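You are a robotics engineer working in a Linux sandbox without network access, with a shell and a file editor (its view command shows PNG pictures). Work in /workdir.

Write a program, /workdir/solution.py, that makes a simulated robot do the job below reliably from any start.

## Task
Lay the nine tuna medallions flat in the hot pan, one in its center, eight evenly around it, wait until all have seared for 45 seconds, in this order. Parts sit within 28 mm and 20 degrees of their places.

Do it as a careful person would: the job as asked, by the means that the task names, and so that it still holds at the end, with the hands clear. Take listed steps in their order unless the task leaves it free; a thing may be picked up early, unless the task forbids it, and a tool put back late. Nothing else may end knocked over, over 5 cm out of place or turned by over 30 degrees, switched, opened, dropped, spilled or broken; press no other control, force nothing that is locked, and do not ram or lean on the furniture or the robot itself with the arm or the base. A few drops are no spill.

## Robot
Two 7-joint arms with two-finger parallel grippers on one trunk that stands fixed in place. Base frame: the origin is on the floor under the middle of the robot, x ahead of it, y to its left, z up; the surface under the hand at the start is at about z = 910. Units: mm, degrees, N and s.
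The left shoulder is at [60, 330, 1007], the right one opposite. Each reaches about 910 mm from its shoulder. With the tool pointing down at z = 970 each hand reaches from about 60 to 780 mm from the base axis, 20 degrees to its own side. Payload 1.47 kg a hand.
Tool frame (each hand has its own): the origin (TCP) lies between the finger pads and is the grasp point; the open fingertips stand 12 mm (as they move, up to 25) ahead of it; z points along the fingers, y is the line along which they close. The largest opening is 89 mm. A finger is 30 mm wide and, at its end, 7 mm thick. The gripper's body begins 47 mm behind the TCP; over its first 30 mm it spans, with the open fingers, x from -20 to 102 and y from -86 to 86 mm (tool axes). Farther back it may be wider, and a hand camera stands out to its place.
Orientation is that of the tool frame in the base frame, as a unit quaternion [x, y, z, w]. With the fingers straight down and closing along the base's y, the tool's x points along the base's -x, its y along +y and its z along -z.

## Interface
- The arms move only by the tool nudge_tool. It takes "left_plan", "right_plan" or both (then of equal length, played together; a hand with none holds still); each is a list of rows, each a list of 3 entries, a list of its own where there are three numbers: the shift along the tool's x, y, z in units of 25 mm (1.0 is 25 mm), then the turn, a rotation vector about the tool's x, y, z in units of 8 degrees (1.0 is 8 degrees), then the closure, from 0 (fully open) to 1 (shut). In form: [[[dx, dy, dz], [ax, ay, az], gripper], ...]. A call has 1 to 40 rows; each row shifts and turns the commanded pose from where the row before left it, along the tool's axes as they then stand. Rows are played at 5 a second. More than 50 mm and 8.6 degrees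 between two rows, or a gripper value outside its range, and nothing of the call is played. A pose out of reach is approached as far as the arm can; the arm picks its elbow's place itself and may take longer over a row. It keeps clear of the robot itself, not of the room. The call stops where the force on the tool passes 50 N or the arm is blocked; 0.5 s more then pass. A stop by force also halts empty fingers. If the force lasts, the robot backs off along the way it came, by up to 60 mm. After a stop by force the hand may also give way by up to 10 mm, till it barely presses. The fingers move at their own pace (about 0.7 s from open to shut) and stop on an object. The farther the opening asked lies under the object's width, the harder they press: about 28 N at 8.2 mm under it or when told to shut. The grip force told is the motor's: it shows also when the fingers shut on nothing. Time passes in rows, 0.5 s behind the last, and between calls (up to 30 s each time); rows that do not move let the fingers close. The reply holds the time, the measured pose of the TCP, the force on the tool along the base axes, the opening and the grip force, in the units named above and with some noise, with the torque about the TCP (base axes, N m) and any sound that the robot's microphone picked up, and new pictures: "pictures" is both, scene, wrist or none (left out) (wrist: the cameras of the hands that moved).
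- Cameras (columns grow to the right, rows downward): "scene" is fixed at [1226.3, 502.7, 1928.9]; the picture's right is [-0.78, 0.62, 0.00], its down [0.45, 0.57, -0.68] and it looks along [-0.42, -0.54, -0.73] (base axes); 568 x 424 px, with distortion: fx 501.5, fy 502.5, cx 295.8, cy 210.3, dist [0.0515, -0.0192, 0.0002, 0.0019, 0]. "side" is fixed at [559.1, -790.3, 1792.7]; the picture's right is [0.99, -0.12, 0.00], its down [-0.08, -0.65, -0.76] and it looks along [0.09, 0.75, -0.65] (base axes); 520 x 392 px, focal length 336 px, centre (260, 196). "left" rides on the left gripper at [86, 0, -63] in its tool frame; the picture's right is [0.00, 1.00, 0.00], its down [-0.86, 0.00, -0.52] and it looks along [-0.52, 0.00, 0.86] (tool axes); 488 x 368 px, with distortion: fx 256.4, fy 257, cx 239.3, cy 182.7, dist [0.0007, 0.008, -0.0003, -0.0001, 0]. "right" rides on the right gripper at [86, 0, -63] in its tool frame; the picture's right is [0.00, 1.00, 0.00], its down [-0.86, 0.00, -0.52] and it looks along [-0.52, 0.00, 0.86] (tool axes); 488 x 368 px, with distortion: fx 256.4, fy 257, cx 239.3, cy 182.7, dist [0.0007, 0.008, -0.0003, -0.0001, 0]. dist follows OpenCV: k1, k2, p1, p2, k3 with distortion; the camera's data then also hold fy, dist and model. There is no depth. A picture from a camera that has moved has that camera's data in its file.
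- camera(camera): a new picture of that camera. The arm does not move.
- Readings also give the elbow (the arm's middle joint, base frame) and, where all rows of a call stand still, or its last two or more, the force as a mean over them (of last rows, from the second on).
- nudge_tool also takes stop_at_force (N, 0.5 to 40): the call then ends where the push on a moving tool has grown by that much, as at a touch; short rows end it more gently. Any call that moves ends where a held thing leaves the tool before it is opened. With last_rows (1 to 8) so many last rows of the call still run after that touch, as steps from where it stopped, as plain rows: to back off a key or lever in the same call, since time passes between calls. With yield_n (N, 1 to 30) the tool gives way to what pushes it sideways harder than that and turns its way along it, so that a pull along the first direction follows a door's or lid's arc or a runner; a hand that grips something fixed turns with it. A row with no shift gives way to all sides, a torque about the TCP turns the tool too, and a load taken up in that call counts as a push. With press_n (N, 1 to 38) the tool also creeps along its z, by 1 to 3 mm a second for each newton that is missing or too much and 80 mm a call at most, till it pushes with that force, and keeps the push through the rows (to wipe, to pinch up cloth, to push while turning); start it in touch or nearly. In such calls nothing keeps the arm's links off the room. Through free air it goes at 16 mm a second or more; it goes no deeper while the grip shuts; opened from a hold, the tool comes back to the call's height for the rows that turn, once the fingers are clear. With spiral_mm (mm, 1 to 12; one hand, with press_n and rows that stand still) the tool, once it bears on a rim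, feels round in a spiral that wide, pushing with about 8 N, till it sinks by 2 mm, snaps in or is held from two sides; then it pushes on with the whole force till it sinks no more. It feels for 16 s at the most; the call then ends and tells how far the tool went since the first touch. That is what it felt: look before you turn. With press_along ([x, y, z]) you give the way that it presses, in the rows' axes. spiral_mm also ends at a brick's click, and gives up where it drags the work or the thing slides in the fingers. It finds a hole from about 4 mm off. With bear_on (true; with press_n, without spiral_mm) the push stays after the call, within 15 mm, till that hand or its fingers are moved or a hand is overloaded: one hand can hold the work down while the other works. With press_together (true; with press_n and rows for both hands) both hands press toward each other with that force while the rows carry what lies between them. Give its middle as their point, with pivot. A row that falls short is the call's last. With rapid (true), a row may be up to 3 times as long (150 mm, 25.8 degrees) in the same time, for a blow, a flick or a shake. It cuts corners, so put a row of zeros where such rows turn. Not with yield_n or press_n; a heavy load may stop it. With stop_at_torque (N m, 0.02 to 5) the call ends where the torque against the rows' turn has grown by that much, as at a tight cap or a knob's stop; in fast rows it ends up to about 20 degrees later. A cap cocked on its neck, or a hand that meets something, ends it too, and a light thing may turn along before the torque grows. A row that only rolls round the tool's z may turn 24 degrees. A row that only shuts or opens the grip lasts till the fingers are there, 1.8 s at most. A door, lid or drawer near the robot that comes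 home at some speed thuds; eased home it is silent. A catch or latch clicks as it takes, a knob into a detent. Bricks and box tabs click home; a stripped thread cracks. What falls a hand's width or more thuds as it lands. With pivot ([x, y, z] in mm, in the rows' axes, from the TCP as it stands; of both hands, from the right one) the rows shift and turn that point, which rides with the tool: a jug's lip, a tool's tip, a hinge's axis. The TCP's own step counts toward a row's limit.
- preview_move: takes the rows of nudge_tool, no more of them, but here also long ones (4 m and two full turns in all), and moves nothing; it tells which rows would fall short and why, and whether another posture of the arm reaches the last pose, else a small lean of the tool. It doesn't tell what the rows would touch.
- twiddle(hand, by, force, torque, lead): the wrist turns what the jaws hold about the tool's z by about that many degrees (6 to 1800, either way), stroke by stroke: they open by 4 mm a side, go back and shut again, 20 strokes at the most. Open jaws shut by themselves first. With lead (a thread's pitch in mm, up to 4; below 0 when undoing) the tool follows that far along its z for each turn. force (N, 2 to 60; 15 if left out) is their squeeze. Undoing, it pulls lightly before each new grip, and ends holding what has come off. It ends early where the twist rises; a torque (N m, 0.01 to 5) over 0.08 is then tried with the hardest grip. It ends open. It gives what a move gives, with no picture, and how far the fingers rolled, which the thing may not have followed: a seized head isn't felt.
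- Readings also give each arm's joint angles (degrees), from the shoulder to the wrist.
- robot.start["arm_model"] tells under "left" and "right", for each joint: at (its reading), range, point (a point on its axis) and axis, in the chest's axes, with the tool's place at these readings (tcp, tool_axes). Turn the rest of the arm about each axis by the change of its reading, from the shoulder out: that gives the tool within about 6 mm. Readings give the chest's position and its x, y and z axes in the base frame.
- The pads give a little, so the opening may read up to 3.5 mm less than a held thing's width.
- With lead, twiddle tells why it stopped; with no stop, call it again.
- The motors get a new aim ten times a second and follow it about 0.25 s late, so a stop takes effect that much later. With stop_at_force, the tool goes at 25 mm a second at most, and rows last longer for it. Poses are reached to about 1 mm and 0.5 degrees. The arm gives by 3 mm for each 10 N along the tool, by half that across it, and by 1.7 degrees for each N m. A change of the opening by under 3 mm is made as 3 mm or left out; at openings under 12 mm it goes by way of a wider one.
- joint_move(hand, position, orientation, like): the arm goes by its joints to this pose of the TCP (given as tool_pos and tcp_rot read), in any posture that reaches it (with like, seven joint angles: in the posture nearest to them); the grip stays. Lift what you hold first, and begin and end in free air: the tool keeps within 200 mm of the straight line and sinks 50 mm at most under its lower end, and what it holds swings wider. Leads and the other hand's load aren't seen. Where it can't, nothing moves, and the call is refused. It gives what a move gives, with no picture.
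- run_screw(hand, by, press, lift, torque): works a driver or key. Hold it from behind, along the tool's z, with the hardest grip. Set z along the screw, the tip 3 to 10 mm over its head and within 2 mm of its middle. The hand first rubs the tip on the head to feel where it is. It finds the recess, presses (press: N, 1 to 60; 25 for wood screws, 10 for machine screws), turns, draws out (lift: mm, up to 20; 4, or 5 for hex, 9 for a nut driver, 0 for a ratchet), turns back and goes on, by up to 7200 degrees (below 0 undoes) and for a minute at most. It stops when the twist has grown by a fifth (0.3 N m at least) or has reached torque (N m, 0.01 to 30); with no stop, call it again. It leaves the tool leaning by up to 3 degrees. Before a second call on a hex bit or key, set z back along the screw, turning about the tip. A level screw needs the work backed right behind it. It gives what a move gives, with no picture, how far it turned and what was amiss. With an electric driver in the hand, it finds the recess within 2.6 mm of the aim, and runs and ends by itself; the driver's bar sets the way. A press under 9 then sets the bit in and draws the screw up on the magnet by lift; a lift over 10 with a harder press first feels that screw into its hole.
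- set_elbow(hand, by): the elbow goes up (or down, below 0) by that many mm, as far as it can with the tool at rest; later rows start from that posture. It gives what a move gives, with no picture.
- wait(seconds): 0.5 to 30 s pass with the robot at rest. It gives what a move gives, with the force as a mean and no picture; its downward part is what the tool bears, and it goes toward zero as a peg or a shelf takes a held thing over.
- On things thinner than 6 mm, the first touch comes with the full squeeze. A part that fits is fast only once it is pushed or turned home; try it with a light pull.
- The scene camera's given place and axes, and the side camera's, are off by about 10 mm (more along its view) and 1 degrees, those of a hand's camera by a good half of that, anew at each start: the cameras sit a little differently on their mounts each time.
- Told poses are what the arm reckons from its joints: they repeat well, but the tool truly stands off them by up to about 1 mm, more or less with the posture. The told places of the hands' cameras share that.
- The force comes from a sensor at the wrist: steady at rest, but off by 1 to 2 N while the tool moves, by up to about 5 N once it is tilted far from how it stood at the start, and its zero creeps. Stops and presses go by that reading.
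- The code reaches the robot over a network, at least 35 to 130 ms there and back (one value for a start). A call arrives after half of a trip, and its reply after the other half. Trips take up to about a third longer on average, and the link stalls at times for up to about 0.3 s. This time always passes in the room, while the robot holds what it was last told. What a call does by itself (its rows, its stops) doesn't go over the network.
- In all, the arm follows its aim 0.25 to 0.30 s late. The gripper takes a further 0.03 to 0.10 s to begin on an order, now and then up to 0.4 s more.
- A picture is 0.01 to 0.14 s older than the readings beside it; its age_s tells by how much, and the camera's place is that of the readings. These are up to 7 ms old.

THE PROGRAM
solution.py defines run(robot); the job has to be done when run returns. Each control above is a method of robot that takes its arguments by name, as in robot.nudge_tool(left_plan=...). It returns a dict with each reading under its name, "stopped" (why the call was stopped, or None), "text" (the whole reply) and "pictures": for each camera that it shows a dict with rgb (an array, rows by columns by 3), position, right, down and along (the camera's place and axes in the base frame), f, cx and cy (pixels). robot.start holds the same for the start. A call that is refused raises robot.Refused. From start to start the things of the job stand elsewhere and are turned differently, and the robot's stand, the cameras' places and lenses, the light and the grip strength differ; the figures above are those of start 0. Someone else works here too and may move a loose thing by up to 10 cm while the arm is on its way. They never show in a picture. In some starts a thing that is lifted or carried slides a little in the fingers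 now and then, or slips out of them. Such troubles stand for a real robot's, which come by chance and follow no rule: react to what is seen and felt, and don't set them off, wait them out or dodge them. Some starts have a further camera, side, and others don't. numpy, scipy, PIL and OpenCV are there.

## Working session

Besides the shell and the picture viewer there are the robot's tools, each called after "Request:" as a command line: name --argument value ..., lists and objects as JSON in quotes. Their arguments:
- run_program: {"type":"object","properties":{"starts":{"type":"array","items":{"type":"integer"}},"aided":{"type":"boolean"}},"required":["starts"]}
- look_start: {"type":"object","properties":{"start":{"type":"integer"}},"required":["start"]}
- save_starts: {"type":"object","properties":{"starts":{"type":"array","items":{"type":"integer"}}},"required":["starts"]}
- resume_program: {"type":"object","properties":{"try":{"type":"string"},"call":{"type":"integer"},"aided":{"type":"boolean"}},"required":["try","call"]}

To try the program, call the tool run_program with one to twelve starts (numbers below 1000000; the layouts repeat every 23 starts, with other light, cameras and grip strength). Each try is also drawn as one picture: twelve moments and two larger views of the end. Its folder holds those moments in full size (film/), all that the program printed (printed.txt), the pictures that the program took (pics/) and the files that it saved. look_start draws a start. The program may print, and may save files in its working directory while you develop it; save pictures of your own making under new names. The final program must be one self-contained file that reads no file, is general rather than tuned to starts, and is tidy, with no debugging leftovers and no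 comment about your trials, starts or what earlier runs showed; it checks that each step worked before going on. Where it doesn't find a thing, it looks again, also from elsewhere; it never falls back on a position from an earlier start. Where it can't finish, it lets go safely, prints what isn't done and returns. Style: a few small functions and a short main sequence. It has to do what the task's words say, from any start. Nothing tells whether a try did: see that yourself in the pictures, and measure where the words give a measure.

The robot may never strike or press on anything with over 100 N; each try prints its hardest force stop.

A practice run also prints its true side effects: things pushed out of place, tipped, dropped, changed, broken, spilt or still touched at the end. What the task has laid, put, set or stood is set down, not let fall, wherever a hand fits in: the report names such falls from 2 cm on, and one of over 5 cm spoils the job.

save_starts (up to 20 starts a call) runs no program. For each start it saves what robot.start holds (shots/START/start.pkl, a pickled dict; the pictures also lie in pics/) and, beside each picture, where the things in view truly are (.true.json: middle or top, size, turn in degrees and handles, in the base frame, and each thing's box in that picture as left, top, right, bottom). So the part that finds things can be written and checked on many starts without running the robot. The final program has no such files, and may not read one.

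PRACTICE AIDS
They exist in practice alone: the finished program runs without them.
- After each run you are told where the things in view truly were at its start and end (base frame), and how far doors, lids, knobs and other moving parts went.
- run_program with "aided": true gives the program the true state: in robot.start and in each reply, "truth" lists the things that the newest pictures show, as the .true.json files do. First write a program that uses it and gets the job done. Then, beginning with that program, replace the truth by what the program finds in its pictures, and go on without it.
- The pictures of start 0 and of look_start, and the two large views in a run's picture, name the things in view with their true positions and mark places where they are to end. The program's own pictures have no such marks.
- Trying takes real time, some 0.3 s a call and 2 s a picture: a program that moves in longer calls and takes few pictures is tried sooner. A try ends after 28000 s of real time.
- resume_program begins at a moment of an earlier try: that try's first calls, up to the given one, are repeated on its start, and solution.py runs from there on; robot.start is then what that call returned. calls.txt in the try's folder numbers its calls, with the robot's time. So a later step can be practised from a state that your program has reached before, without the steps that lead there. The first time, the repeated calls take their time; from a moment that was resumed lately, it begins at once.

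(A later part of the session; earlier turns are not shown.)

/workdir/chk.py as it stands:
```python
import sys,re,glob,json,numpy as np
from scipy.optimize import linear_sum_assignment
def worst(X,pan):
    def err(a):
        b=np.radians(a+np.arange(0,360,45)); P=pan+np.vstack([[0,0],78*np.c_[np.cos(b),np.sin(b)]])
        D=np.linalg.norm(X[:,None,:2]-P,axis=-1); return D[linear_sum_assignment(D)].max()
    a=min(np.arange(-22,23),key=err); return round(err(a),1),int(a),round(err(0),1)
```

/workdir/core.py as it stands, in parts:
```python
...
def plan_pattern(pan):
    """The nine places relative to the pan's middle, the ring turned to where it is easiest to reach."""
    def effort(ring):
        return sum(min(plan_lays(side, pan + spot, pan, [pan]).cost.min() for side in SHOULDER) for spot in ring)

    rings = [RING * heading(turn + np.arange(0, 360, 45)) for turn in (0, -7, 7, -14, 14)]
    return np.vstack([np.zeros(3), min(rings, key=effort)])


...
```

Request:
run_program --starts '[100,101,102,103,104,105,106,107,108,109,110,111]'

```text
start 100: the program ran to its end; ended at 327 s after 167 calls; force stops 0; side effects: none; picture: runs/022_start100/film.png
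truly, at the start (base frame, mm): tuna medallion middle [715.0, -147.0, 925.0], turned -175.0 degrees; tuna medallion middle [639.0, -153.0, 925.0], turned -135.0 degrees; tuna medallion middle [563.0, -159.0, 925.0], turned -95.0 degrees; tuna medallion middle [720.0, -218.0, 925.0], turned -55.0 degrees; tuna medallion middle [645.0, -225.0, 925.0], turned -15.0 degrees; tuna medallion middle [569.0, -231.0, 925.0], turned 25.0 degrees; tuna medallion middle [726.0, -290.0, 925.0], turned 65.0 degrees; tuna medallion middle [651.0, -296.0, 925.0], turned 105.0 degrees; tuna medallion middle [575.0, -303.0, 925.0], turned 145.0 degrees; saute pan middle [644.0, 342.0, 993.0], turned 128.0 degrees; medallion tray middle [645.0, -225.0, 915.0], turned -175.0 degrees
truly, at the end (base frame, mm): tuna medallion middle [753.0, 208.0, 947.0], turned -164.0 degrees; tuna medallion middle [696.0, 192.0, 947.0], turned -152.0 degrees; tuna medallion middle [658.0, 329.0, 947.0], turned -138.0 degrees; tuna medallion middle [706.0, 266.0, 947.0], turned -31.0 degrees; tuna medallion middle [716.0, 344.0, 947.0], turned 21.0 degrees; tuna medallion middle [627.0, 278.0, 947.0], turned 48.0 degrees; tuna medallion middle [645.0, 220.0, 947.0], turned 29.0 degrees; tuna medallion middle [783.0, 258.0, 947.0], turned 136.0 degrees; tuna medallion middle [765.0, 314.0, 947.0], turned 175.0 degrees; saute pan middle [644.0, 342.0, 993.0], turned 128.0 degrees
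truly, parts that move: oven temperature dial turns from 0 (shut) to 260 (open) degrees: 0 at the start, 0 to 0 on the way, 0 at the end; oven mode dial turns from 0 (shut) to 270 (open) degrees: 0 at the start, 0 to 0 on the way, 0 at the end; left burner knob turns from 0 (shut) to 180 (open) degrees: 0 at the start, 0 to 0 on the way, 0 at the end
Done: all 9 medallions lie in their places and have seared for 45 s.

start 101: the program ran to its end; ended at 348 s after 180 calls; force stops 0; side effects: none; picture: runs/022_start101/film.png
truly, at the start (base frame, mm): tuna medallion middle [440.0, -28.0, 925.0], turned 89.0 degrees; tuna medallion middle [441.0, 48.0, 925.0], turned 129.0 degrees; tuna medallion middle [443.0, 124.0, 925.0], turned 169.0 degrees; tuna medallion middle [368.0, -26.0, 925.0], turned -151.0 degrees; tuna medallion middle [369.0, 50.0, 925.0], turned -111.0 degrees; tuna medallion middle [371.0, 126.0, 925.0], turned -71.0 degrees; tuna medallion middle [296.0, -25.0, 925.0], turned -31.0 degrees; tuna medallion middle [297.0, 51.0, 925.0], turned 9.0 degrees; tuna medallion middle [299.0, 127.0, 925.0], turned 49.0 degrees; saute pan middle [942.0, 56.0, 993.0], turned 38.0 degrees; medallion tray middle [369.0, 50.0, 915.0], turned 89.0 degrees; turner middle [570.0, 0.0, 920.0], turned -84.0 degrees; tongs middle [610.0, -315.0, 925.0], turned 94.0 degrees
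truly, at the end (base frame, mm): tuna medallion middle [821.0, 64.0, 947.0], turned 163.0 degrees; tuna medallion middle [881.0, 70.0, 947.0], turned -134.0 degrees; tuna medallion middle [787.0, 16.0, 947.0], turned -112.0 degrees; tuna medallion middle [903.0, -72.0, 947.0], turned 106.0 degrees; tuna medallion middle [939.0, -23.0, 947.0], turned 147.0 degrees; tuna medallion middle [843.0, -80.0, 947.0], turned 180.0 degrees; tuna medallion middle [929.0, 35.0, 947.0], turned 86.0 degrees; tuna medallion middle [861.0, -7.0, 947.0], turned -98.0 degrees; tuna medallion middle [792.0, -46.0, 947.0], turned -60.0 degrees; saute pan middle [942.0, 56.0, 993.0], turned 38.0 degrees; timer dial middle [580.0, -574.0, 941.0], turned to 0.0 degrees (shut 0.0, open 240.0); kitchen timer middle [580.0, -600.0, 921.0], turned 90.0 degrees; timer start button middle [596.0, -629.0, 934.0], slid to -0.0 (shut 0.0, open 2.0); tongs middle [610.0, -315.0, 925.0], turned 94.0 degrees; pilot igniter button middle [708.0, -475.0, 923.0], slid to -0.0 (shut 0.0, open 5.0)
truly, parts that move: timer dial turns from 0 (shut) to 240 (open) degrees: 0 at the start, 0 to 0 on the way, 0 at the end; timer start button slides from 0 (shut) to 2 (open) mm: -0 at the start, -0 to -0 on the way, -0 at the end; pilot igniter button slides from 0 (shut) to 5 (open) mm: -0 at the start, -0 to -0 on the way, -0 at the end; oven temperature dial turns from 0 (shut) to 260 (open) degrees: 0 at the start, 0 to 0 on the way, 0 at the end
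Done: all 9 medallions lie in their places and have seared for 45 s.

start 102: the program ran to its end; ended at 339 s after 173 calls; force stops 0; side effects: none; picture: runs/022_start102/film.png
truly, at the start (base frame, mm): tuna medallion middle [446.0, -67.0, 925.0], turned 90.0 degrees; tuna medallion middle [446.0, 9.0, 925.0], turned 130.0 degrees; tuna medallion middle [445.0, 85.0, 925.0], turned 170.0 degrees; tuna medallion middle [375.0, -67.0, 925.0], turned -150.0 degrees; tuna medallion middle [374.0, 9.0, 925.0], turned -110.0 degrees; tuna medallion middle [373.0, 85.0, 925.0], turned -70.0 degrees; tuna medallion middle [303.0, -68.0, 925.0], turned -30.0 degrees; tuna medallion middle [302.0, 8.0, 925.0], turned 10.0 degrees; tuna medallion middle [301.0, 84.0, 925.0], turned 50.0 degrees; saute pan middle [942.0, 56.0, 993.0], turned 38.0 degrees; medallion tray middle [374.0, 9.0, 915.0], turned 90.0 degrees; turner middle [570.0, 0.0, 920.0], turned -84.0 degrees; tongs middle [610.0, -315.0, 925.0], turned 94.0 degrees
truly, at the end (base frame, mm): tuna medallion middle [939.0, -15.0, 947.0], turned 4.0 degrees; tuna medallion middle [920.0, 48.0, 947.0], turned -150.0 degrees; tuna medallion middle [912.0, -65.0, 947.0], turned 59.0 degrees; tuna medallion middle [854.0, -84.0, 947.0], turned 128.0 degrees; tuna medallion middle [858.0, 1.0, 947.0], turned -21.0 degrees; tuna medallion middle [869.0, 74.0, 947.0], turned 15.0 degrees; tuna medallion middle [781.0, 10.0, 947.0], turned 78.0 degrees; tuna medallion middle [799.0, -51.0, 947.0], turned -93.0 degrees; tuna medallion middle [811.0, 63.0, 947.0], turned 135.0 degrees; saute pan middle [942.0, 56.0, 993.0], turned 38.0 degrees; timer dial middle [580.0, -574.0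, 941.0], turned to 0.0 degrees (shut 0.0, open 240.0); kitchen timer middle [580.0, -600.0, 921.0], turned 90.0 degrees; timer start button middle [596.0, -629.0, 934.0], slid to -0.0 (shut 0.0, open 2.0); tongs middle [610.0, -315.0, 925.0], turned 94.0 degrees; pilot igniter button middle [708.0, -475.0, 923.0], slid to -0.0 (shut 0.0, open 5.0)
truly, parts that move: timer dial turns from 0 (shut) to 240 (open) degrees: 0 at the start, 0 to 0 on the way, 0 at the end; timer start button slides from 0 (shut) to 2 (open) mm: -0 at the start, -0 to -0 on the way, -0 at the end; pilot igniter button slides from 0 (shut) to 5 (open) mm: -0 at the start, -0 to -0 on the way, -0 at the end; oven temperature dial turns from 0 (shut) to 260 (open) degrees: 0 at the start, 0 to 0 on the way, 0 at the end
Done: all 9 medallions lie in their places and have seared for 45 s.

start 103: the program ran to its end; ended at 321 s after 153 calls; force stops 0; side effects: none; picture: runs/022_start103/film.png
truly, at the start (base frame, mm): tuna medallion middle [722.0, -149.0, 925.0], turned 177.0 degrees; tuna medallion middle [646.0, -145.0, 925.0], turned -143.0 degrees; tuna medallion middle [570.0, -140.0, 925.0], turned -103.0 degrees; tuna medallion middle [718.0, -221.0, 925.0], turned -63.0 degrees; tuna medallion middle [642.0, -217.0, 925.0], turned -23.0 degrees; tuna medallion middle [566.0, -212.0, 925.0], turned 17.0 degrees; tuna medallion middle [714.0, -293.0, 925.0], turned 57.0 degrees; tuna medallion middle [638.0, -288.0, 925.0], turned 97.0 degrees; tuna medallion middle [562.0, -284.0, 925.0], turned 137.0 degrees; saute pan middle [644.0, 342.0, 993.0], turned 128.0 degrees
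truly, at the end (base frame, mm): tuna medallion middle [766.0, 312.0, 947.0], turned -169.0 degrees; tuna medallion middle [694.0, 189.0, 947.0], turned -146.0 degrees; tuna medallion middle [657.0, 326.0, 947.0], turned -156.0 degrees; tuna medallion middle [702.0, 265.0, 947.0], turned -38.0 degrees; tuna medallion middle [751.0, 204.0, 947.0], turned -15.0 degrees; tuna medallion middle [713.0, 341.0, 947.0], turned 80.0 degrees; tuna medallion middle [640.0, 215.0, 947.0], turned 26.0 degrees; tuna medallion middle [781.0, 255.0, 947.0], turned 127.0 degrees; tuna medallion middle [624.0, 276.0, 947.0], turned 177.0 degrees; saute pan middle [644.0, 342.0, 993.0], turned 128.0 degrees
truly, parts that move: oven temperature dial turns from 0 (shut) to 260 (open) degrees: 0 at the start, 0 to 0 on the way, 0 at the end; oven mode dial turns from 0 (shut) to 270 (open) degrees: 0 at the start, 0 to 0 on the way, 0 at the end
Done: all 9 medallions lie in their places and have seared for 45 s.

start 104: the program ran to its end; ended at 356 s after 176 calls; force stops 0; side effects: none; picture: runs/022_start104/film.png
truly, at the start (base frame, mm): tuna medallion middle [456.0, -54.0, 925.0], turned 93.0 degrees; tuna medallion middle [452.0, 22.0, 925.0], turned 133.0 degrees; tuna medallion middle [448.0, 98.0, 925.0], turned 173.0 degrees; tuna medallion middle [384.0, -57.0, 925.0], turned -147.0 degrees; tuna medallion middle [380.0, 19.0, 925.0], turned -107.0 degrees; tuna medallion middle [376.0, 94.0, 925.0], turned -67.0 degrees; tuna medallion middle [312.0, -61.0, 925.0], turned -27.0 degrees; tuna medallion middle [308.0, 15.0, 925.0], turned 13.0 degrees; tuna medallion middle [304.0, 91.0, 925.0], turned 53.0 degrees; saute pan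 middle [942.0, 56.0, 993.0], turned 38.0 degrees; medallion tray middle [380.0, 19.0, 915.0], turned 93.0 degrees
truly, at the end (base frame, mm): tuna medallion middle [881.0, 70.0, 947.0], turned -177.0 degrees; tuna medallion middle [941.0, -25.0, 947.0], turned 33.0 degrees; tuna medallion middle [866.0, -6.0, 947.0], turned 75.0 degrees; tuna medallion middle [905.0, -71.0, 947.0], turned 115.0 degrees; tuna medallion middle [929.0, 34.0, 947.0], turned 6.0 degrees; tuna medallion middle [848.0, -82.0, 947.0], turned -168.0 degrees; tuna medallion middle [799.0, -48.0, 947.0], turned -113.0 degrees; tuna medallion middle [822.0, 61.0, 947.0], turned 95.0 degrees; tuna medallion middle [787.0, 13.0, 947.0], turned 143.0 degrees; saute pan middle [942.0, 56.0, 993.0], turned 38.0 degrees; timer dial middle [580.0, -574.0, 941.0], turned to 0.0 degrees (shut 0.0, open 240.0); kitchen timer middle [580.0, -600.0, 921.0], turned 90.0 degrees; timer start button middle [596.0, -629.0, 934.0], slid to -0.0 (shut 0.0, open 2.0); tongs middle [610.0, -315.0, 925.0], turned 94.0 degrees; pilot igniter button middle [708.0, -475.0, 923.0], slid to -0.0 (shut 0.0, open 5.0)
truly, parts that move: timer dial turns from 0 (shut) to 240 (open) degrees: 0 at the start, 0 to 0 on the way, 0 at the end; timer start button slides from 0 (shut) to 2 (open) mm: -0 at the start, -0 to -0 on the way, -0 at the end; pilot igniter button slides from 0 (shut) to 5 (open) mm: -0 at the start, -0 to -0 on the way, -0 at the end; oven temperature dial turns from 0 (shut) to 260 (open) degrees: 0 at the start, 0 to 0 on the way, 0 at the end
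Done: all 9 medallions lie in their places and have seared for 45 s.

start 105: the program ran to its end; ended at 319 s after 163 calls; force stops 0; side effects: none; picture: runs/022_start105/film.png
truly, at the start (base frame, mm): tuna medallion middle [450.0, -127.0, 925.0], turned 95.0 degrees; tuna medallion middle [443.0, -51.0, 925.0], turned 135.0 degrees; tuna medallion middle [436.0, 24.0, 925.0], turned 175.0 degrees; tuna medallion middle [379.0, -134.0, 925.0], turned -145.0 degrees; tuna medallion middle [372.0, -58.0, 925.0], turned -105.0 degrees; tuna medallion middle [365.0, 18.0, 925.0], turned -65.0 degrees; tuna medallion middle [307.0, -140.0, 925.0], turned -25.0 degrees; tuna medallion middle [300.0, -65.0, 925.0], turned 15.0 degrees; tuna medallion middle [293.0, 11.0, 925.0], turned 55.0 degrees; saute pan middle [942.0, 6.0, 993.0], turned 38.0 degrees; medallion tray middle [372.0, -58.0, 915.0], turned 95.0 degrees
truly, at the end (base frame, mm): tuna medallion middle [877.0, 22.0, 947.0], turned 41.0 degrees; tuna medallion middle [818.0, 5.0, 947.0], turned 46.0 degrees; tuna medallion middle [926.0, -9.0, 947.0], turned 74.0 degrees; tuna medallion middle [942.0, -66.0, 947.0], turned 136.0 degrees; tuna medallion middle [917.0, -115.0, 947.0], turned 139.0 degrees; tuna medallion middle [867.0, -57.0, 947.0], turned -164.0 degrees; tuna medallion middle [806.0, -103.0, 947.0], turned -108.0 degrees; tuna medallion middle [856.0, -134.0, 947.0], turned -88.0 degrees; tuna medallion middle [789.0, -43.0, 947.0], turned -49.0 degrees; saute pan middle [942.0, 6.0, 993.0], turned 38.0 degrees; timer dial middle [580.0, -624.0, 941.0], turned to 0.0 degrees (shut 0.0, open 240.0); kitchen timer middle [580.0, -650.0, 921.0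], turned 90.0 degrees; tongs middle [610.0, -365.0, 925.0], turned 94.0 degrees; timer start button middle [596.0, -679.0, 934.0], slid to -0.0 (shut 0.0, open 2.0); pilot igniter button middle [708.0, -525.0, 923.0], slid to -0.0 (shut 0.0, open 5.0)
truly, parts that move: timer dial turns from 0 (shut) to 240 (open) degrees: 0 at the start, 0 to 0 on the way, 0 at the end; timer start button slides from 0 (shut) to 2 (open) mm: -0 at the start, -0 to -0 on the way, -0 at the end; pilot igniter button slides from 0 (shut) to 5 (open) mm: -0 at the start, -0 to -0 on the way, -0 at the end; oven temperature dial turns from 0 (shut) to 260 (open) degrees: 0 at the start, 0 to 0 on the way, 0 at the end
Done: all 9 medallions lie in their places and have seared for 45 s.

start 106: the program ran to its end; ended at 333 s after 160 calls; force stops 0; side effects: none; picture: runs/022_start106/film.png
truly, at the start (base frame, mm): tuna medallion middle [434.0, -82.0, 925.0], turned 90.0 degrees; tuna medallion middle [435.0, -6.0, 925.0], turned 130.0 degrees; tuna medallion middle [435.0, 70.0, 925.0], turned 170.0 degrees; tuna medallion middle [362.0, -82.0, 925.0], turned -150.0 degrees; tuna medallion middle [363.0, -6.0, 925.0], turned -110.0 degrees; tuna medallion middle [363.0, 70.0, 925.0], turned -70.0 degrees; tuna medallion middle [290.0, -82.0, 925.0], turned -30.0 degrees; tuna medallion middle [291.0, -6.0, 925.0], turned 10.0 degrees; tuna medallion middle [291.0, 70.0, 925.0], turned 50.0 degrees; saute pan middle [942.0, 6.0, 993.0], turned 38.0 degrees; medallion tray middle [363.0, -6.0, 915.0], turned 90.0 degrees; turner middle [570.0, -50.0, 920.0], turned -84.0 degrees
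truly, at the end (base frame, mm): tuna medallion middle [862.0, -132.0, 947.0], turned 0.0 degrees; tuna medallion middle [864.0, 23.0, 947.0], turned 67.0 degrees; tuna medallion middle [940.0, -54.0, 947.0], turned 79.0 degrees; tuna medallion middle [864.0, -52.0, 947.0], turned 119.0 degrees; tuna medallion middle [784.0, -54.0, 947.0], turned 133.0 degrees; tuna medallion middle [804.0, -112.0, 947.0], turned 173.0 degrees; tuna medallion middle [919.0, 1.0, 947.0], turned -136.0 degrees; tuna medallion middle [806.0, -1.0, 947.0], turned -87.0 degrees; tuna medallion middle [919.0, -109.0, 947.0], turned -86.0 degrees; saute pan middle [942.0, 6.0, 993.0], turned 38.0 degrees; timer dial middle [580.0, -624.0, 941.0], turned to 0.0 degrees (shut 0.0, open 240.0); kitchen timer middle [580.0, -650.0, 921.0], turned 90.0 degrees; tongs middle [610.0, -365.0, 925.0], turned 94.0 degrees; timer start button middle [596.0, -679.0, 934.0], slid to -0.0 (shut 0.0, open 2.0); pilot igniter button middle [708.0, -525.0, 923.0], slid to -0.0 (shut 0.0, open 5.0)
truly, parts that move: timer dial turns from 0 (shut) to 240 (open) degrees: 0 at the start, 0 to 0 on the way, 0 at the end; timer start button slides from 0 (shut) to 2 (open) mm: -0 at the start, -0 to -0 on the way, -0 at the end; pilot igniter button slides from 0 (shut) to 5 (open) mm: -0 at the start, -0 to -0 on the way, -0 at the end; oven temperature dial turns from 0 (shut) to 260 (open) degrees: 0 at the start, 0 to 0 on the way, 0 at the end
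Done: all 9 medallions lie in their places and have seared for 45 s.

start 107: the program ran to its end; ended at 343 s after 167 calls; force stops 0; side effects: none; picture: runs/022_start107/film.png
truly, at the start (base frame, mm): tuna medallion middle [454.0, -135.0, 925.0], turned 88.0 degrees; tuna medallion middle [457.0, -59.0, 925.0], turned 128.0 degrees; tuna medallion middle [461.0, 17.0, 925.0], turned 168.0 degrees; tuna medallion middle [382.0, -132.0, 925.0], turned -152.0 degrees; tuna medallion middle [385.0, -56.0, 925.0], turned -112.0 degrees; tuna medallion middle [389.0, 20.0, 925.0], turned -72.0 degrees; tuna medallion middle [310.0, -129.0, 925.0], turned -32.0 degrees; tuna medallion middle [313.0, -53.0, 925.0], turned 8.0 degrees; tuna medallion middle [317.0, 23.0, 925.0], turned 48.0 degrees; saute pan middle [942.0, 56.0, 993.0], turned 38.0 degrees; medallion tray middle [385.0, -56.0, 915.0], turned 88.0 degrees; turner middle [570.0, 0.0, 920.0], turned -84.0 degrees; tongs middle [610.0, -315.0, 925.0], turned 94.0 degrees
truly, at the end (base frame, mm): tuna medallion middle [797.0, 38.0, 947.0], turned -171.0 degrees; tuna medallion middle [822.0, -69.0, 947.0], turned 63.0 degrees; tuna medallion middle [940.0, 13.0, 947.0], turned -108.0 degrees; tuna medallion middle [843.0, 71.0, 947.0], turned -50.0 degrees; tuna medallion middle [881.0, -82.0, 947.0], turned 158.0 degrees; tuna medallion middle [864.0, -2.0, 947.0], turned -167.0 degrees; tuna medallion middle [902.0, 63.0, 947.0], turned 90.0 degrees; tuna medallion middle [930.0, -42.0, 947.0], turned -98.0 degrees; tuna medallion middle [786.0, -20.0, 947.0], turned -74.0 degrees; saute pan middle [942.0, 56.0, 993.0], turned 38.0 degrees; timer dial middle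 [580.0, -574.0, 941.0], turned to 0.0 degrees (shut 0.0, open 240.0); kitchen timer middle [580.0, -600.0, 921.0], turned 90.0 degrees; timer start button middle [596.0, -629.0, 934.0], slid to -0.0 (shut 0.0, open 2.0); tongs middle [610.0, -315.0, 925.0], turned 94.0 degrees; pilot igniter button middle [708.0, -475.0, 923.0], slid to -0.0 (shut 0.0, open 5.0)
truly, parts that move: timer dial turns from 0 (shut) to 240 (open) degrees: 0 at the start, 0 to 0 on the way, 0 at the end; timer start button slides from 0 (shut) to 2 (open) mm: -0 at the start, -0 to -0 on the way, -0 at the end; pilot igniter button slides from 0 (shut) to 5 (open) mm: -0 at the start, -0 to -0 on the way, -0 at the end; oven temperature dial turns from 0 (shut) to 260 (open) degrees: 0 at the start, 0 to 0 on the way, 0 at the end
Done: all 9 medallions lie in their places and have seared for 45 s.

start 108: the program ran to its end; ended at 312 s after 165 calls; force stops 0; side effects: none; picture: runs/022_start108/film.png
truly, at the start (base frame, mm): tuna medallion middle [464.0, -128.0, 925.0], turned 91.0 degrees; tuna medallion middle [463.0, -52.0, 925.0], turned 131.0 degrees; tuna medallion middle [461.0, 24.0, 925.0], turned 171.0 degrees; tuna medallion middle [392.0, -130.0, 925.0], turned -149.0 degrees; tuna medallion middle [391.0, -54.0, 925.0], turned -109.0 degrees; tuna medallion middle [389.0, 22.0, 925.0], turned -69.0 degrees; tuna medallion middle [320.0, -131.0, 925.0], turned -29.0 degrees; tuna medallion middle [319.0, -55.0, 925.0], turned 11.0 degrees; tuna medallion middle [317.0, 21.0, 925.0], turned 51.0 degrees; saute pan middle [942.0, -44.0, 993.0], turned 38.0 degrees; medallion tray middle [391.0, -54.0, 915.0], turned 91.0 degrees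; turner middle [570.0, -100.0, 920.0], turned -84.0 degrees
truly, at the end (base frame, mm): tuna medallion middle [927.0, -153.0, 947.0], turned -4.0 degrees; tuna medallion middle [874.0, -185.0, 947.0], turned 41.0 degrees; tuna medallion middle [943.0, -97.0, 947.0], turned 93.0 degrees; tuna medallion middle [857.0, -30.0, 947.0], turned 140.0 degrees; tuna medallion middle [916.0, -43.0, 947.0], turned 150.0 degrees; tuna medallion middle [788.0, -115.0, 947.0], turned -169.0 degrees; tuna medallion middle [866.0, -105.0, 947.0], turned -121.0 degrees; tuna medallion middle [804.0, -59.0, 947.0], turned -104.0 degrees; tuna medallion middle [819.0, -169.0, 947.0], turned -62.0 degrees; saute pan middle [942.0, -44.0, 993.0], turned 38.0 degrees; tongs middle [610.0, -415.0, 925.0], turned 94.0 degrees; timer dial middle [580.0, -674.0, 941.0], turned to 0.0 degrees (shut 0.0, open 240.0); kitchen timer middle [580.0, -700.0, 921.0], turned 90.0 degrees; timer start button middle [596.0, -729.0, 934.0], slid to -0.0 (shut 0.0, open 2.0); pilot igniter button middle [708.0, -575.0, 923.0], slid to -0.0 (shut 0.0, open 5.0)
truly, parts that move: timer dial turns from 0 (shut) to 240 (open) degrees: 0 at the start, 0 to 0 on the way, 0 at the end; timer start button slides from 0 (shut) to 2 (open) mm: -0 at the start, -0 to -0 on the way, -0 at the end; pilot igniter button slides from 0 (shut) to 5 (open) mm: -0 at the start, -0 to -0 on the way, -0 at the end; oven temperature dial turns from 0 (shut) to 260 (open) degrees: 0 at the start, 0 to 0 on the way, 0 at the end; oven mode dial turns from 0 (shut) to 270 (open) degrees: 0 at the start, 0 to 0 on the way, 0 at the end
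Done: all 9 medallions lie in their places and have seared for 45 s.

start 109: the program ran to its end; ended at 316 s after 153 calls; force stops 0; side effects: none; picture: runs/022_start109/film.png
truly, at the start (base frame, mm): tuna medallion middle [457.0, -137.0, 925.0], turned 95.0 degrees; tuna medallion middle [451.0, -61.0, 925.0], turned 135.0 degrees; tuna medallion middle [445.0, 14.0, 925.0], turned 175.0 degrees; tuna medallion middle [385.0, -143.0, 925.0], turned -145.0 degrees; tuna medallion middle [379.0, -67.0, 925.0], turned -105.0 degrees; tuna medallion middle [373.0, 9.0, 925.0], turned -65.0 degrees; tuna medallion middle [313.0, -148.0, 925.0], turned -25.0 degrees; tuna medallion middle [307.0, -73.0, 925.0], turned 15.0 degrees; tuna medallion middle [301.0, 3.0, 925.0], turned 55.0 degrees; saute pan middle [942.0, -44.0, 993.0], turned 38.0 degrees; medallion tray middle [379.0, -67.0, 915.0], turned 95.0 degrees; turner middle [570.0, -100.0, 920.0], turned -84.0 degrees
truly, at the end (base frame, mm): tuna medallion middle [816.0, -167.0, 947.0], turned 11.0 degrees; tuna medallion middle [913.0, -46.0, 947.0], turned 48.0 degrees; tuna medallion middle [940.0, -97.0, 947.0], turned 97.0 degrees; tuna medallion middle [862.0, -106.0, 947.0], turned 130.0 degrees; tuna medallion middle [854.0, -28.0, 947.0], turned 176.0 degrees; tuna medallion middle [784.0, -116.0, 947.0], turned -165.0 degrees; tuna medallion middle [800.0, -57.0, 947.0], turned -130.0 degrees; tuna medallion middle [926.0, -153.0, 947.0], turned -100.0 degrees; tuna medallion middle [872.0, -182.0, 947.0], turned -80.0 degrees; saute pan middle [942.0, -44.0, 993.0], turned 38.0 degrees; tongs middle [610.0, -415.0, 925.0], turned 94.0 degrees; timer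 dial middle [580.0, -674.0, 941.0], turned to 0.0 degrees (shut 0.0, open 240.0); kitchen timer middle [580.0, -700.0, 921.0], turned 90.0 degrees; timer start button middle [596.0, -729.0, 934.0], slid to -0.0 (shut 0.0, open 2.0); pilot igniter button middle [708.0, -575.0, 923.0], slid to -0.0 (shut 0.0, open 5.0)
truly, parts that move: timer dial turns from 0 (shut) to 240 (open) degrees: 0 at the start, 0 to 0 on the way, 0 at the end; timer start button slides from 0 (shut) to 2 (open) mm: -0 at the start, -0 to -0 on the way, -0 at the end; pilot igniter button slides from 0 (shut) to 5 (open) mm: -0 at the start, -0 to -0 on the way, -0 at the end; oven temperature dial turns from 0 (shut) to 260 (open) degrees: 0 at the start, 0 to 0 on the way, 0 at the end; oven mode dial turns from 0 (shut) to 270 (open) degrees: 0 at the start, 0 to 0 on the way, 0 at the end
Done: all 9 medallions lie in their places and have seared for 45 s.

start 110: the program ran to its end; ended at 323 s after 159 calls; force stops 0; side effects: none; picture: runs/022_start110/film.png
truly, at the start (base frame, mm): tuna medallion middle [461.0, -44.0, 925.0], turned 94.0 degrees; tuna medallion middle [455.0, 32.0, 925.0], turned 134.0 degrees; tuna medallion middle [450.0, 108.0, 925.0], turned 174.0 degrees; tuna medallion middle [389.0, -49.0, 925.0], turned -146.0 degrees; tuna medallion middle [384.0, 27.0, 925.0], turned -106.0 degrees; tuna medallion middle [378.0, 102.0, 925.0], turned -66.0 degrees; tuna medallion middle [317.0, -54.0, 925.0], turned -26.0 degrees; tuna medallion middle [312.0, 22.0, 925.0], turned 14.0 degrees; tuna medallion middle [306.0, 97.0, 925.0], turned 54.0 degrees; saute pan middle [942.0, 156.0, 993.0], turned 38.0 degrees; medallion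 tray middle [384.0, 27.0, 915.0], turned 94.0 degrees; turner middle [570.0, 100.0, 920.0], turned -84.0 degrees
truly, at the end (base frame, mm): tuna medallion middle [940.0, 84.0, 947.0], turned 171.0 degrees; tuna medallion middle [803.0, 48.0, 947.0], turned -121.0 degrees; tuna medallion middle [873.0, 174.0, 947.0], turned -101.0 degrees; tuna medallion middle [817.0, 156.0, 947.0], turned -39.0 degrees; tuna medallion middle [853.0, 20.0, 947.0], turned -25.0 degrees; tuna medallion middle [926.0, 143.0, 947.0], turned 37.0 degrees; tuna medallion middle [787.0, 106.0, 947.0], turned 80.0 degrees; tuna medallion middle [912.0, 34.0, 947.0], turned 124.0 degrees; tuna medallion middle [861.0, 94.0, 947.0], turned 151.0 degrees; saute pan middle [942.0, 156.0, 993.0], turned 38.0 degrees; timer dial middle [580.0, -474.0, 941.0], turned to 0.0 degrees (shut 0.0, open 240.0); timer start button middle [596.0, -529.0, 934.0], slid to -0.0 (shut 0.0, open 2.0); kitchen timer middle [580.0, -500.0, 921.0], turned 90.0 degrees; pilot igniter button middle [708.0, -375.0, 923.0], slid to -0.0 (shut 0.0, open 5.0); tongs middle [610.0, -215.0, 925.0], turned 94.0 degrees
truly, parts that move: timer dial turns from 0 (shut) to 240 (open) degrees: 0 at the start, 0 to 0 on the way, 0 at the end; timer start button slides from 0 (shut) to 2 (open) mm: -0 at the start, -0 to -0 on the way, -0 at the end; pilot igniter button slides from 0 (shut) to 5 (open) mm: -0 at the start, -0 to -0 on the way, -0 at the end; oven temperature dial turns from 0 (shut) to 260 (open) degrees: 0 at the start, 0 to 0 on the way, 0 at the end
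Done: all 9 medallions lie in their places and have seared for 45 s.

start 111: the program ran to its end; ended at 321 s after 152 calls; force stops 0; side effects: none; picture: runs/022_start111/film.png
truly, at the start (base frame, mm): tuna medallion middle [710.0, -144.0, 925.0], turned -178.0 degrees; tuna medallion middle [634.0, -147.0, 925.0], turned -138.0 degrees; tuna medallion middle [558.0, -151.0, 925.0], turned -98.0 degrees; tuna medallion middle [713.0, -216.0, 925.0], turned -58.0 degrees; tuna medallion middle [637.0, -219.0, 925.0], turned -18.0 degrees; tuna medallion middle [561.0, -223.0, 925.0], turned 22.0 degrees; tuna medallion middle [716.0, -288.0, 925.0], turned 62.0 degrees; tuna medallion middle [640.0, -291.0, 925.0], turned 102.0 degrees; tuna medallion middle [564.0, -295.0, 925.0], turned 142.0 degrees; saute pan middle [644.0, 342.0, 993.0], turned 128.0 degrees
truly, at the end (base frame, mm): tuna medallion middle [751.0, 202.0, 947.0], turned -172.0 degrees; tuna medallion middle [699.0, 182.0, 947.0], turned -119.0 degrees; tuna medallion middle [656.0, 327.0, 947.0], turned -149.0 degrees; tuna medallion middle [781.0, 253.0, 947.0], turned -44.0 degrees; tuna medallion middle [767.0, 315.0, 947.0], turned 4.0 degrees; tuna medallion middle [629.0, 270.0, 947.0], turned 54.0 degrees; tuna medallion middle [642.0, 217.0, 947.0], turned 43.0 degrees; tuna medallion middle [702.0, 264.0, 947.0], turned 123.0 degrees; tuna medallion middle [713.0, 340.0, 947.0], turned -177.0 degrees; saute pan middle [644.0, 342.0, 993.0], turned 128.0 degrees
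truly, parts that move: oven temperature dial turns from 0 (shut) to 260 (open) degrees: 0 at the start, 0 to 0 on the way, 0 at the end; oven mode dial turns from 0 (shut) to 270 (open) degrees: 0 at the start, 0 to 0 on the way, 0 at the end
Done: all 9 medallions lie in their places and have seared for 45 s.
```

```bash
cd /workdir; cat >> chk.py <<'X'
for line in sys.stdin:
    v=list(map(float,line.split())); pan=np.array(v[1:3])-98*np.array([np.cos(np.radians(v[3])),np.sin(np.radians(v[3]))])
    print(int(v[0]),'worst mm, ring turn, worst vs base-aligned ring:',worst(np.reshape(v[4:],(9,2)),pan))
X
python chk.py <<'X'
100 644 342 128 753 208 696 192 658 329 706 266 716 344 627 278 645 220 783 258 765 314
101 942 56 38 821 64 881 70 787 16 903 -72 939 -23 843 -80 929 35 861 -7 792 -46
102 942 56 38 939 -15 920 48 912 -65 854 -84 858 1 869 74 781 10 799 -51 811 63
103 644 342 128 766 312 694 189 657 326 702 265 751 204 713 341 640 215 781 255 624 276
104 942 56 38 881 70 941 -25 866 -6 905 -71 929 34 848 -82 799 -48 822 61 787 13
105 942 6 38 877 22 818 5 926 -9 942 -66 917 -115 867 -57 806 -103 856 -134 789 -43
106 942 6 38 862 -132 864 23 940 -54 864 -52 784 -54 804 -112 919 1 806 -1 919 -109
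107 942 56 38 797 38 822 -69 940 13 843 71 881 -82 864 -2 902 63 930 -42 786 -20
108 942 -44 38 927 -153 874 -185 943 -97 857 -30 916 -43 788 -115 866 -105 804 -59 819 -169
109 942 -44 38 816 -167 913 -46 940 -97 862 -106 854 -28 784 -116 800 -57 926 -153 872 -182
110 942 156 38 940 84 803 48 873 174 817 156 853 20 926 143 787 106 912 34 861 94
111 644 342 128 751 202 699 182 656 327 781 253 767 315 629 270 642 217 702 264 713 340
X
```

```text
100 worst mm, ring turn, worst vs base-aligned ring: (np.float64(4.8), -7, np.float64(13.2))
101 worst mm, ring turn, worst vs base-aligned ring: (np.float64(5.9), -15, np.float64(22.2))
102 worst mm, ring turn, worst vs base-aligned ring: (np.float64(8.6), -7, np.float64(15.5))
103 worst mm, ring turn, worst vs base-aligned ring: (np.float64(3.4), -7, np.float64(11.5))
104 worst mm, ring turn, worst vs base-aligned ring: (np.float64(3.6), -13, np.float64(20.7))
105 worst mm, ring turn, worst vs base-aligned ring: (np.float64(4.3), -6, np.float64(12.3))
106 worst mm, ring turn, worst vs base-aligned ring: (np.float64(5.8), -1, np.float64(6.2))
107 worst mm, ring turn, worst vs base-aligned ring: (np.float64(4.3), 13, np.float64(21.9))
108 worst mm, ring turn, worst vs base-aligned ring: (np.float64(3.9), 7, np.float64(13.4))
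109 worst mm, ring turn, worst vs base-aligned ring: (np.float64(4.0), 7, np.float64(12.4))
110 worst mm, ring turn, worst vs base-aligned ring: (np.float64(4.1), -8, np.float64(12.0))
111 worst mm, ring turn, worst vs base-aligned ring: (np.float64(5.3), -5, np.float64(11.9))
```

View /workdir/runs/022_start107/film.png

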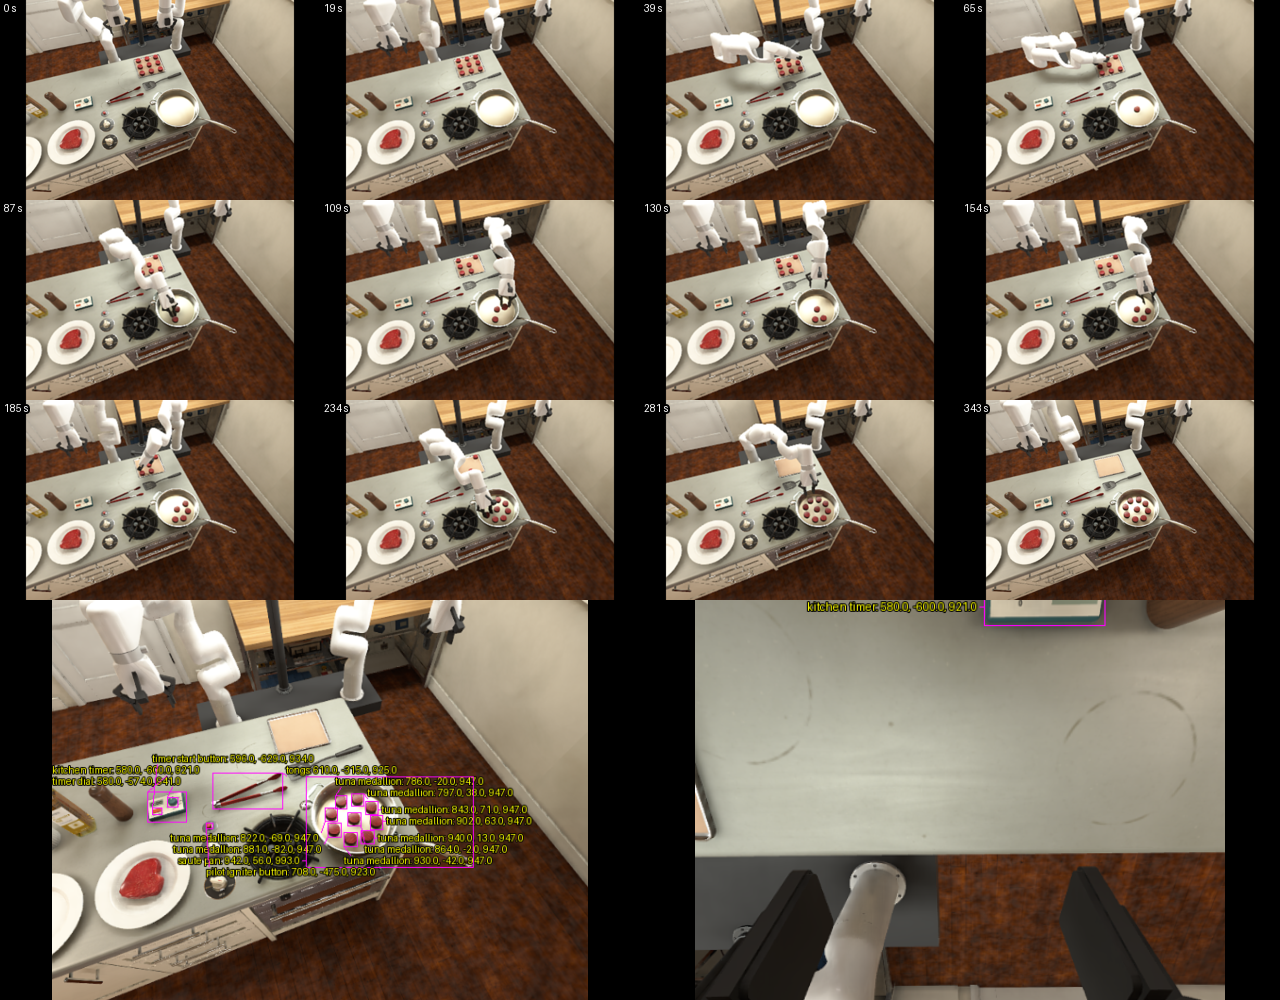

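Request:
look_start --start 107

```text
t: 0.0
left_tool_pos: [382.9, 82.8, 1198.9]
left_tcp_rot: [-0.001, 1.0, 0.0, 0.0]
left_force: [0.0, 0.0, 0.0]
left_torque: [0.0, 0.0, 0.0]
left_gripper_width: 88.8
left_gripper_force: 0.1
left_joint angles: [36.7, -8.4, 0.6, 87.4, 0.1, 100.9, -142.6]
left_elbow: [67.0, 324.0, 1304.8]
right_tool_pos: [326.0, -217.4, 1233.8]
right_tcp_rot: [-0.001, 1.0, 0.0, 0.001]
right_force: [0.0, 0.0, 0.0]
right_torque: [0.0, 0.0, 0.0]
right_gripper_width: 88.8
right_gripper_force: 0.0
right_joint angles: [74.2, -33.2, -27.7, 96.2, -16.1, 113.0, -136.0]
right_elbow: [50.9, -454.0, 1278.1]
chest position: [-0.0, 0.1, 1007.1]
chest axes: [[1.0, 0.0004, 0.0], [-0.0004, 1.0, 0.0], [0.0, 0.0, 1.0]]
pictures: runs/023_start107/pics/000_scene.png, runs/023_start107/pics/000_right.png, runs/023_start107/pics/000_left.png, runs/023_start107/pics/000_side.png
```

```bash
cd /workdir; sed -i 's/for turn in (0, -7, 7, -14, 14)\]/for turn in (0, -7, 7, -14)]/' core.py; python - <<'X'
import ast,re
s=open('core.py').read(); t=ast.parse(s)
names=[n.name for n in ast.walk(t) if isinstance(n,(ast.FunctionDef,ast.ClassDef))]+[x.id for n in t.body if isinstance(n,ast.Assign) for x in ast.walk(n.targets[0]) if isinstance(x,ast.Name)]
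print('unused:',[n for n in names if len(re.findall(r'\b'+n+r'\b',s))<2])
print('longest:',sorted(((n.end_lineno-n.lineno+1,n.name) for n in ast.walk(t) if isinstance(n,ast.FunctionDef)),reverse=True)[:6])
X
grep -nE 'open\(|truth|print\(|#' core.py | cut -c1-150; sed -n '/    def pick(/,/    def check_pan/p;/    def transfer(/,/    def next_move/p' core.py; cp core.py solution.py
```

```text
unused: ['run']
longest: [(26, 'next_move'), (24, 'transfer'), (21, 'plan_lays'), (19, 'fit_mount'), (19, 'find_pieces'), (18, 'pose_cost')]
19:# The job and the sizes of its things.
27:# The arms and grippers.
35:# Balls (x, y, z, radius; tool frame) that outline a hand opened to RELEASED.
48:# foot: the point of the supporting surface under the middle; facing: the azimuth that a tilted one
49:# looks toward; rise: how far it is lifted off that surface.
61:# ---------------------------------------------------------------- geometry
134:# ---------------------------------------------------------------- seeing
322:# ---------------------------------------------------------------- planning
403:# ---------------------------------------------------------------- a hand
502:# ---------------------------------------------------------------- the job
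868:        print(f"Not done: the medallions are not all laid and seared, as {reason}.")
874:        print(f"Not done: {empty} of the {COUNT} places in the pan have no medallion lying flat on them.")
876:        print(f"Done: all {COUNT} medallions lie in their places and have seared for {SEAR_TIME:.0f} s.")
    def pick(self, hand, foot, azimuth, lean):
        """Take up the medallion near foot with a gentle grip; True if it is held."""
        hand.opening = READY
        if not hand.travel(*self.above(hand, grip_pose(foot, azimuth, lean), 60), self.pan):
            hand.unfold()
            return False
        found = hand.sees(foot, 0, 15)
        if not found:
            return False
        pose = grip_pose(found[0], azimuth, lean)
        if hand.lower(*pose) < 4 and not hand.sees(found[0], 9, 30):
            hand.grip()
        return any(hand.go(self.above(hand, pose, 40), step=20) for _ in range(3)) and hand.holds()

    def carry(self, hand, pose):
        """Bring the held medallion to the pose, going on where it has only slid in the fingers."""
        for _ in range(6):
            if not hand.holds() or np.linalg.norm(hand.pose()[0] - pose[0]) < 8:
                return hand.holds()
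            hand.travel(*pose, self.pan)
        return False

    def set_down(self, hand, pos, rot):
        """Lower the held medallion until it touches, and let go; False if it met something higher up."""
        landed = hand.lower(pos - UP, rot) < 13
        if landed:
            hand.set_opening(RELEASED)
        self.withdraw(hand)
        return landed

    def stroke(self, hand, first, last):
        """Lower the nearly shut fingertips into the first pose and draw them to the last."""
        hand.opening = NARROW
        if hand.travel(*self.above(hand, first, 45), self.pan) and hand.lower(*first) < 4:
            hand.go(within_reach(hand.side, *last, 0), step=4, stop_at_force=5)
        self.withdraw(hand)

    def withdraw(self, hand):
        pos, rot = hand.pose()
        hand.go((pos + 20 * UP - rot.apply(8 * UP), rot), self.above(hand, (pos, rot), 60), step=28)

    def check_pan(self, hand):
    def transfer(self, piece, index, side):
        """Move one medallion to a place of the pattern and see where it has come to lie."""
        others = [p for p in self.pieces if p is not piece]
        feet = [p.foot for p in others]
        avoid = [azimuth for foot, azimuth in self.failed_picks if apart(foot, piece.foot) < 12]
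        costs, azimuths = plan_picks(side, piece.foot, self.pan, feet, avoid)
        lays = plan_lays(side, self.pan + self.pattern[index], self.pan, feet)
        best = np.argmin(costs + lays.cost)
        lean, lay, hand = LEANS[best], Lay(*(a[best] for a in lays)), self.use(side)
        foot = self.pan + self.pattern[index] - lay.short * heading(lay.azimuth)
        picked = self.pick(hand, piece.foot, azimuths[best], lean)
        laid = picked and self.lay(hand, grip_pose(foot, lay.azimuth, lean, lay.bank))
        self.attempts[index] += laid or in_pan(piece.foot, self.pan)
        if laid:
            self.pieces = others
            self.check_pan(hand)
            if len(self.pieces) == len(others) + 1:
                return self.slide(hand, index)
        elif not picked:
            self.failed_picks.append((piece.foot, azimuths[best]))
        back = grip_pose(piece.foot, azimuths[best], lean)
        if hand.holds() and self.carry(hand, self.above(hand, back, 40)) and not self.set_down(hand, *back):
            raise Trouble("a medallion can neither be laid nor put back")
        self.recount(at_height(hand.pose()[0], TRAY_FLOOR))

    def next_move(self):
```

```bash
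cd /workdir && cmp core.py solution.py && wc -l solution.py && cat chk.py
```

```text
876 solution.py
import sys,re,glob,json,numpy as np
from scipy.optimize import linear_sum_assignment
def worst(X,pan):
    def err(a):
        b=np.radians(a+np.arange(0,360,45)); P=pan+np.vstack([[0,0],78*np.c_[np.cos(b),np.sin(b)]])
        D=np.linalg.norm(X[:,None,:2]-P,axis=-1); return D[linear_sum_assignment(D)].max()
    a=min(np.arange(-22,23),key=err); return round(err(a),1),int(a),round(err(0),1)
for line in sys.stdin:
    v=list(map(float,line.split())); pan=np.array(v[1:3])-98*np.array([np.cos(np.radians(v[3])),np.sin(np.radians(v[3]))])
    print(int(v[0]),'worst mm, ring turn, worst vs base-aligned ring:',worst(np.reshape(v[4:],(9,2)),pan))
```

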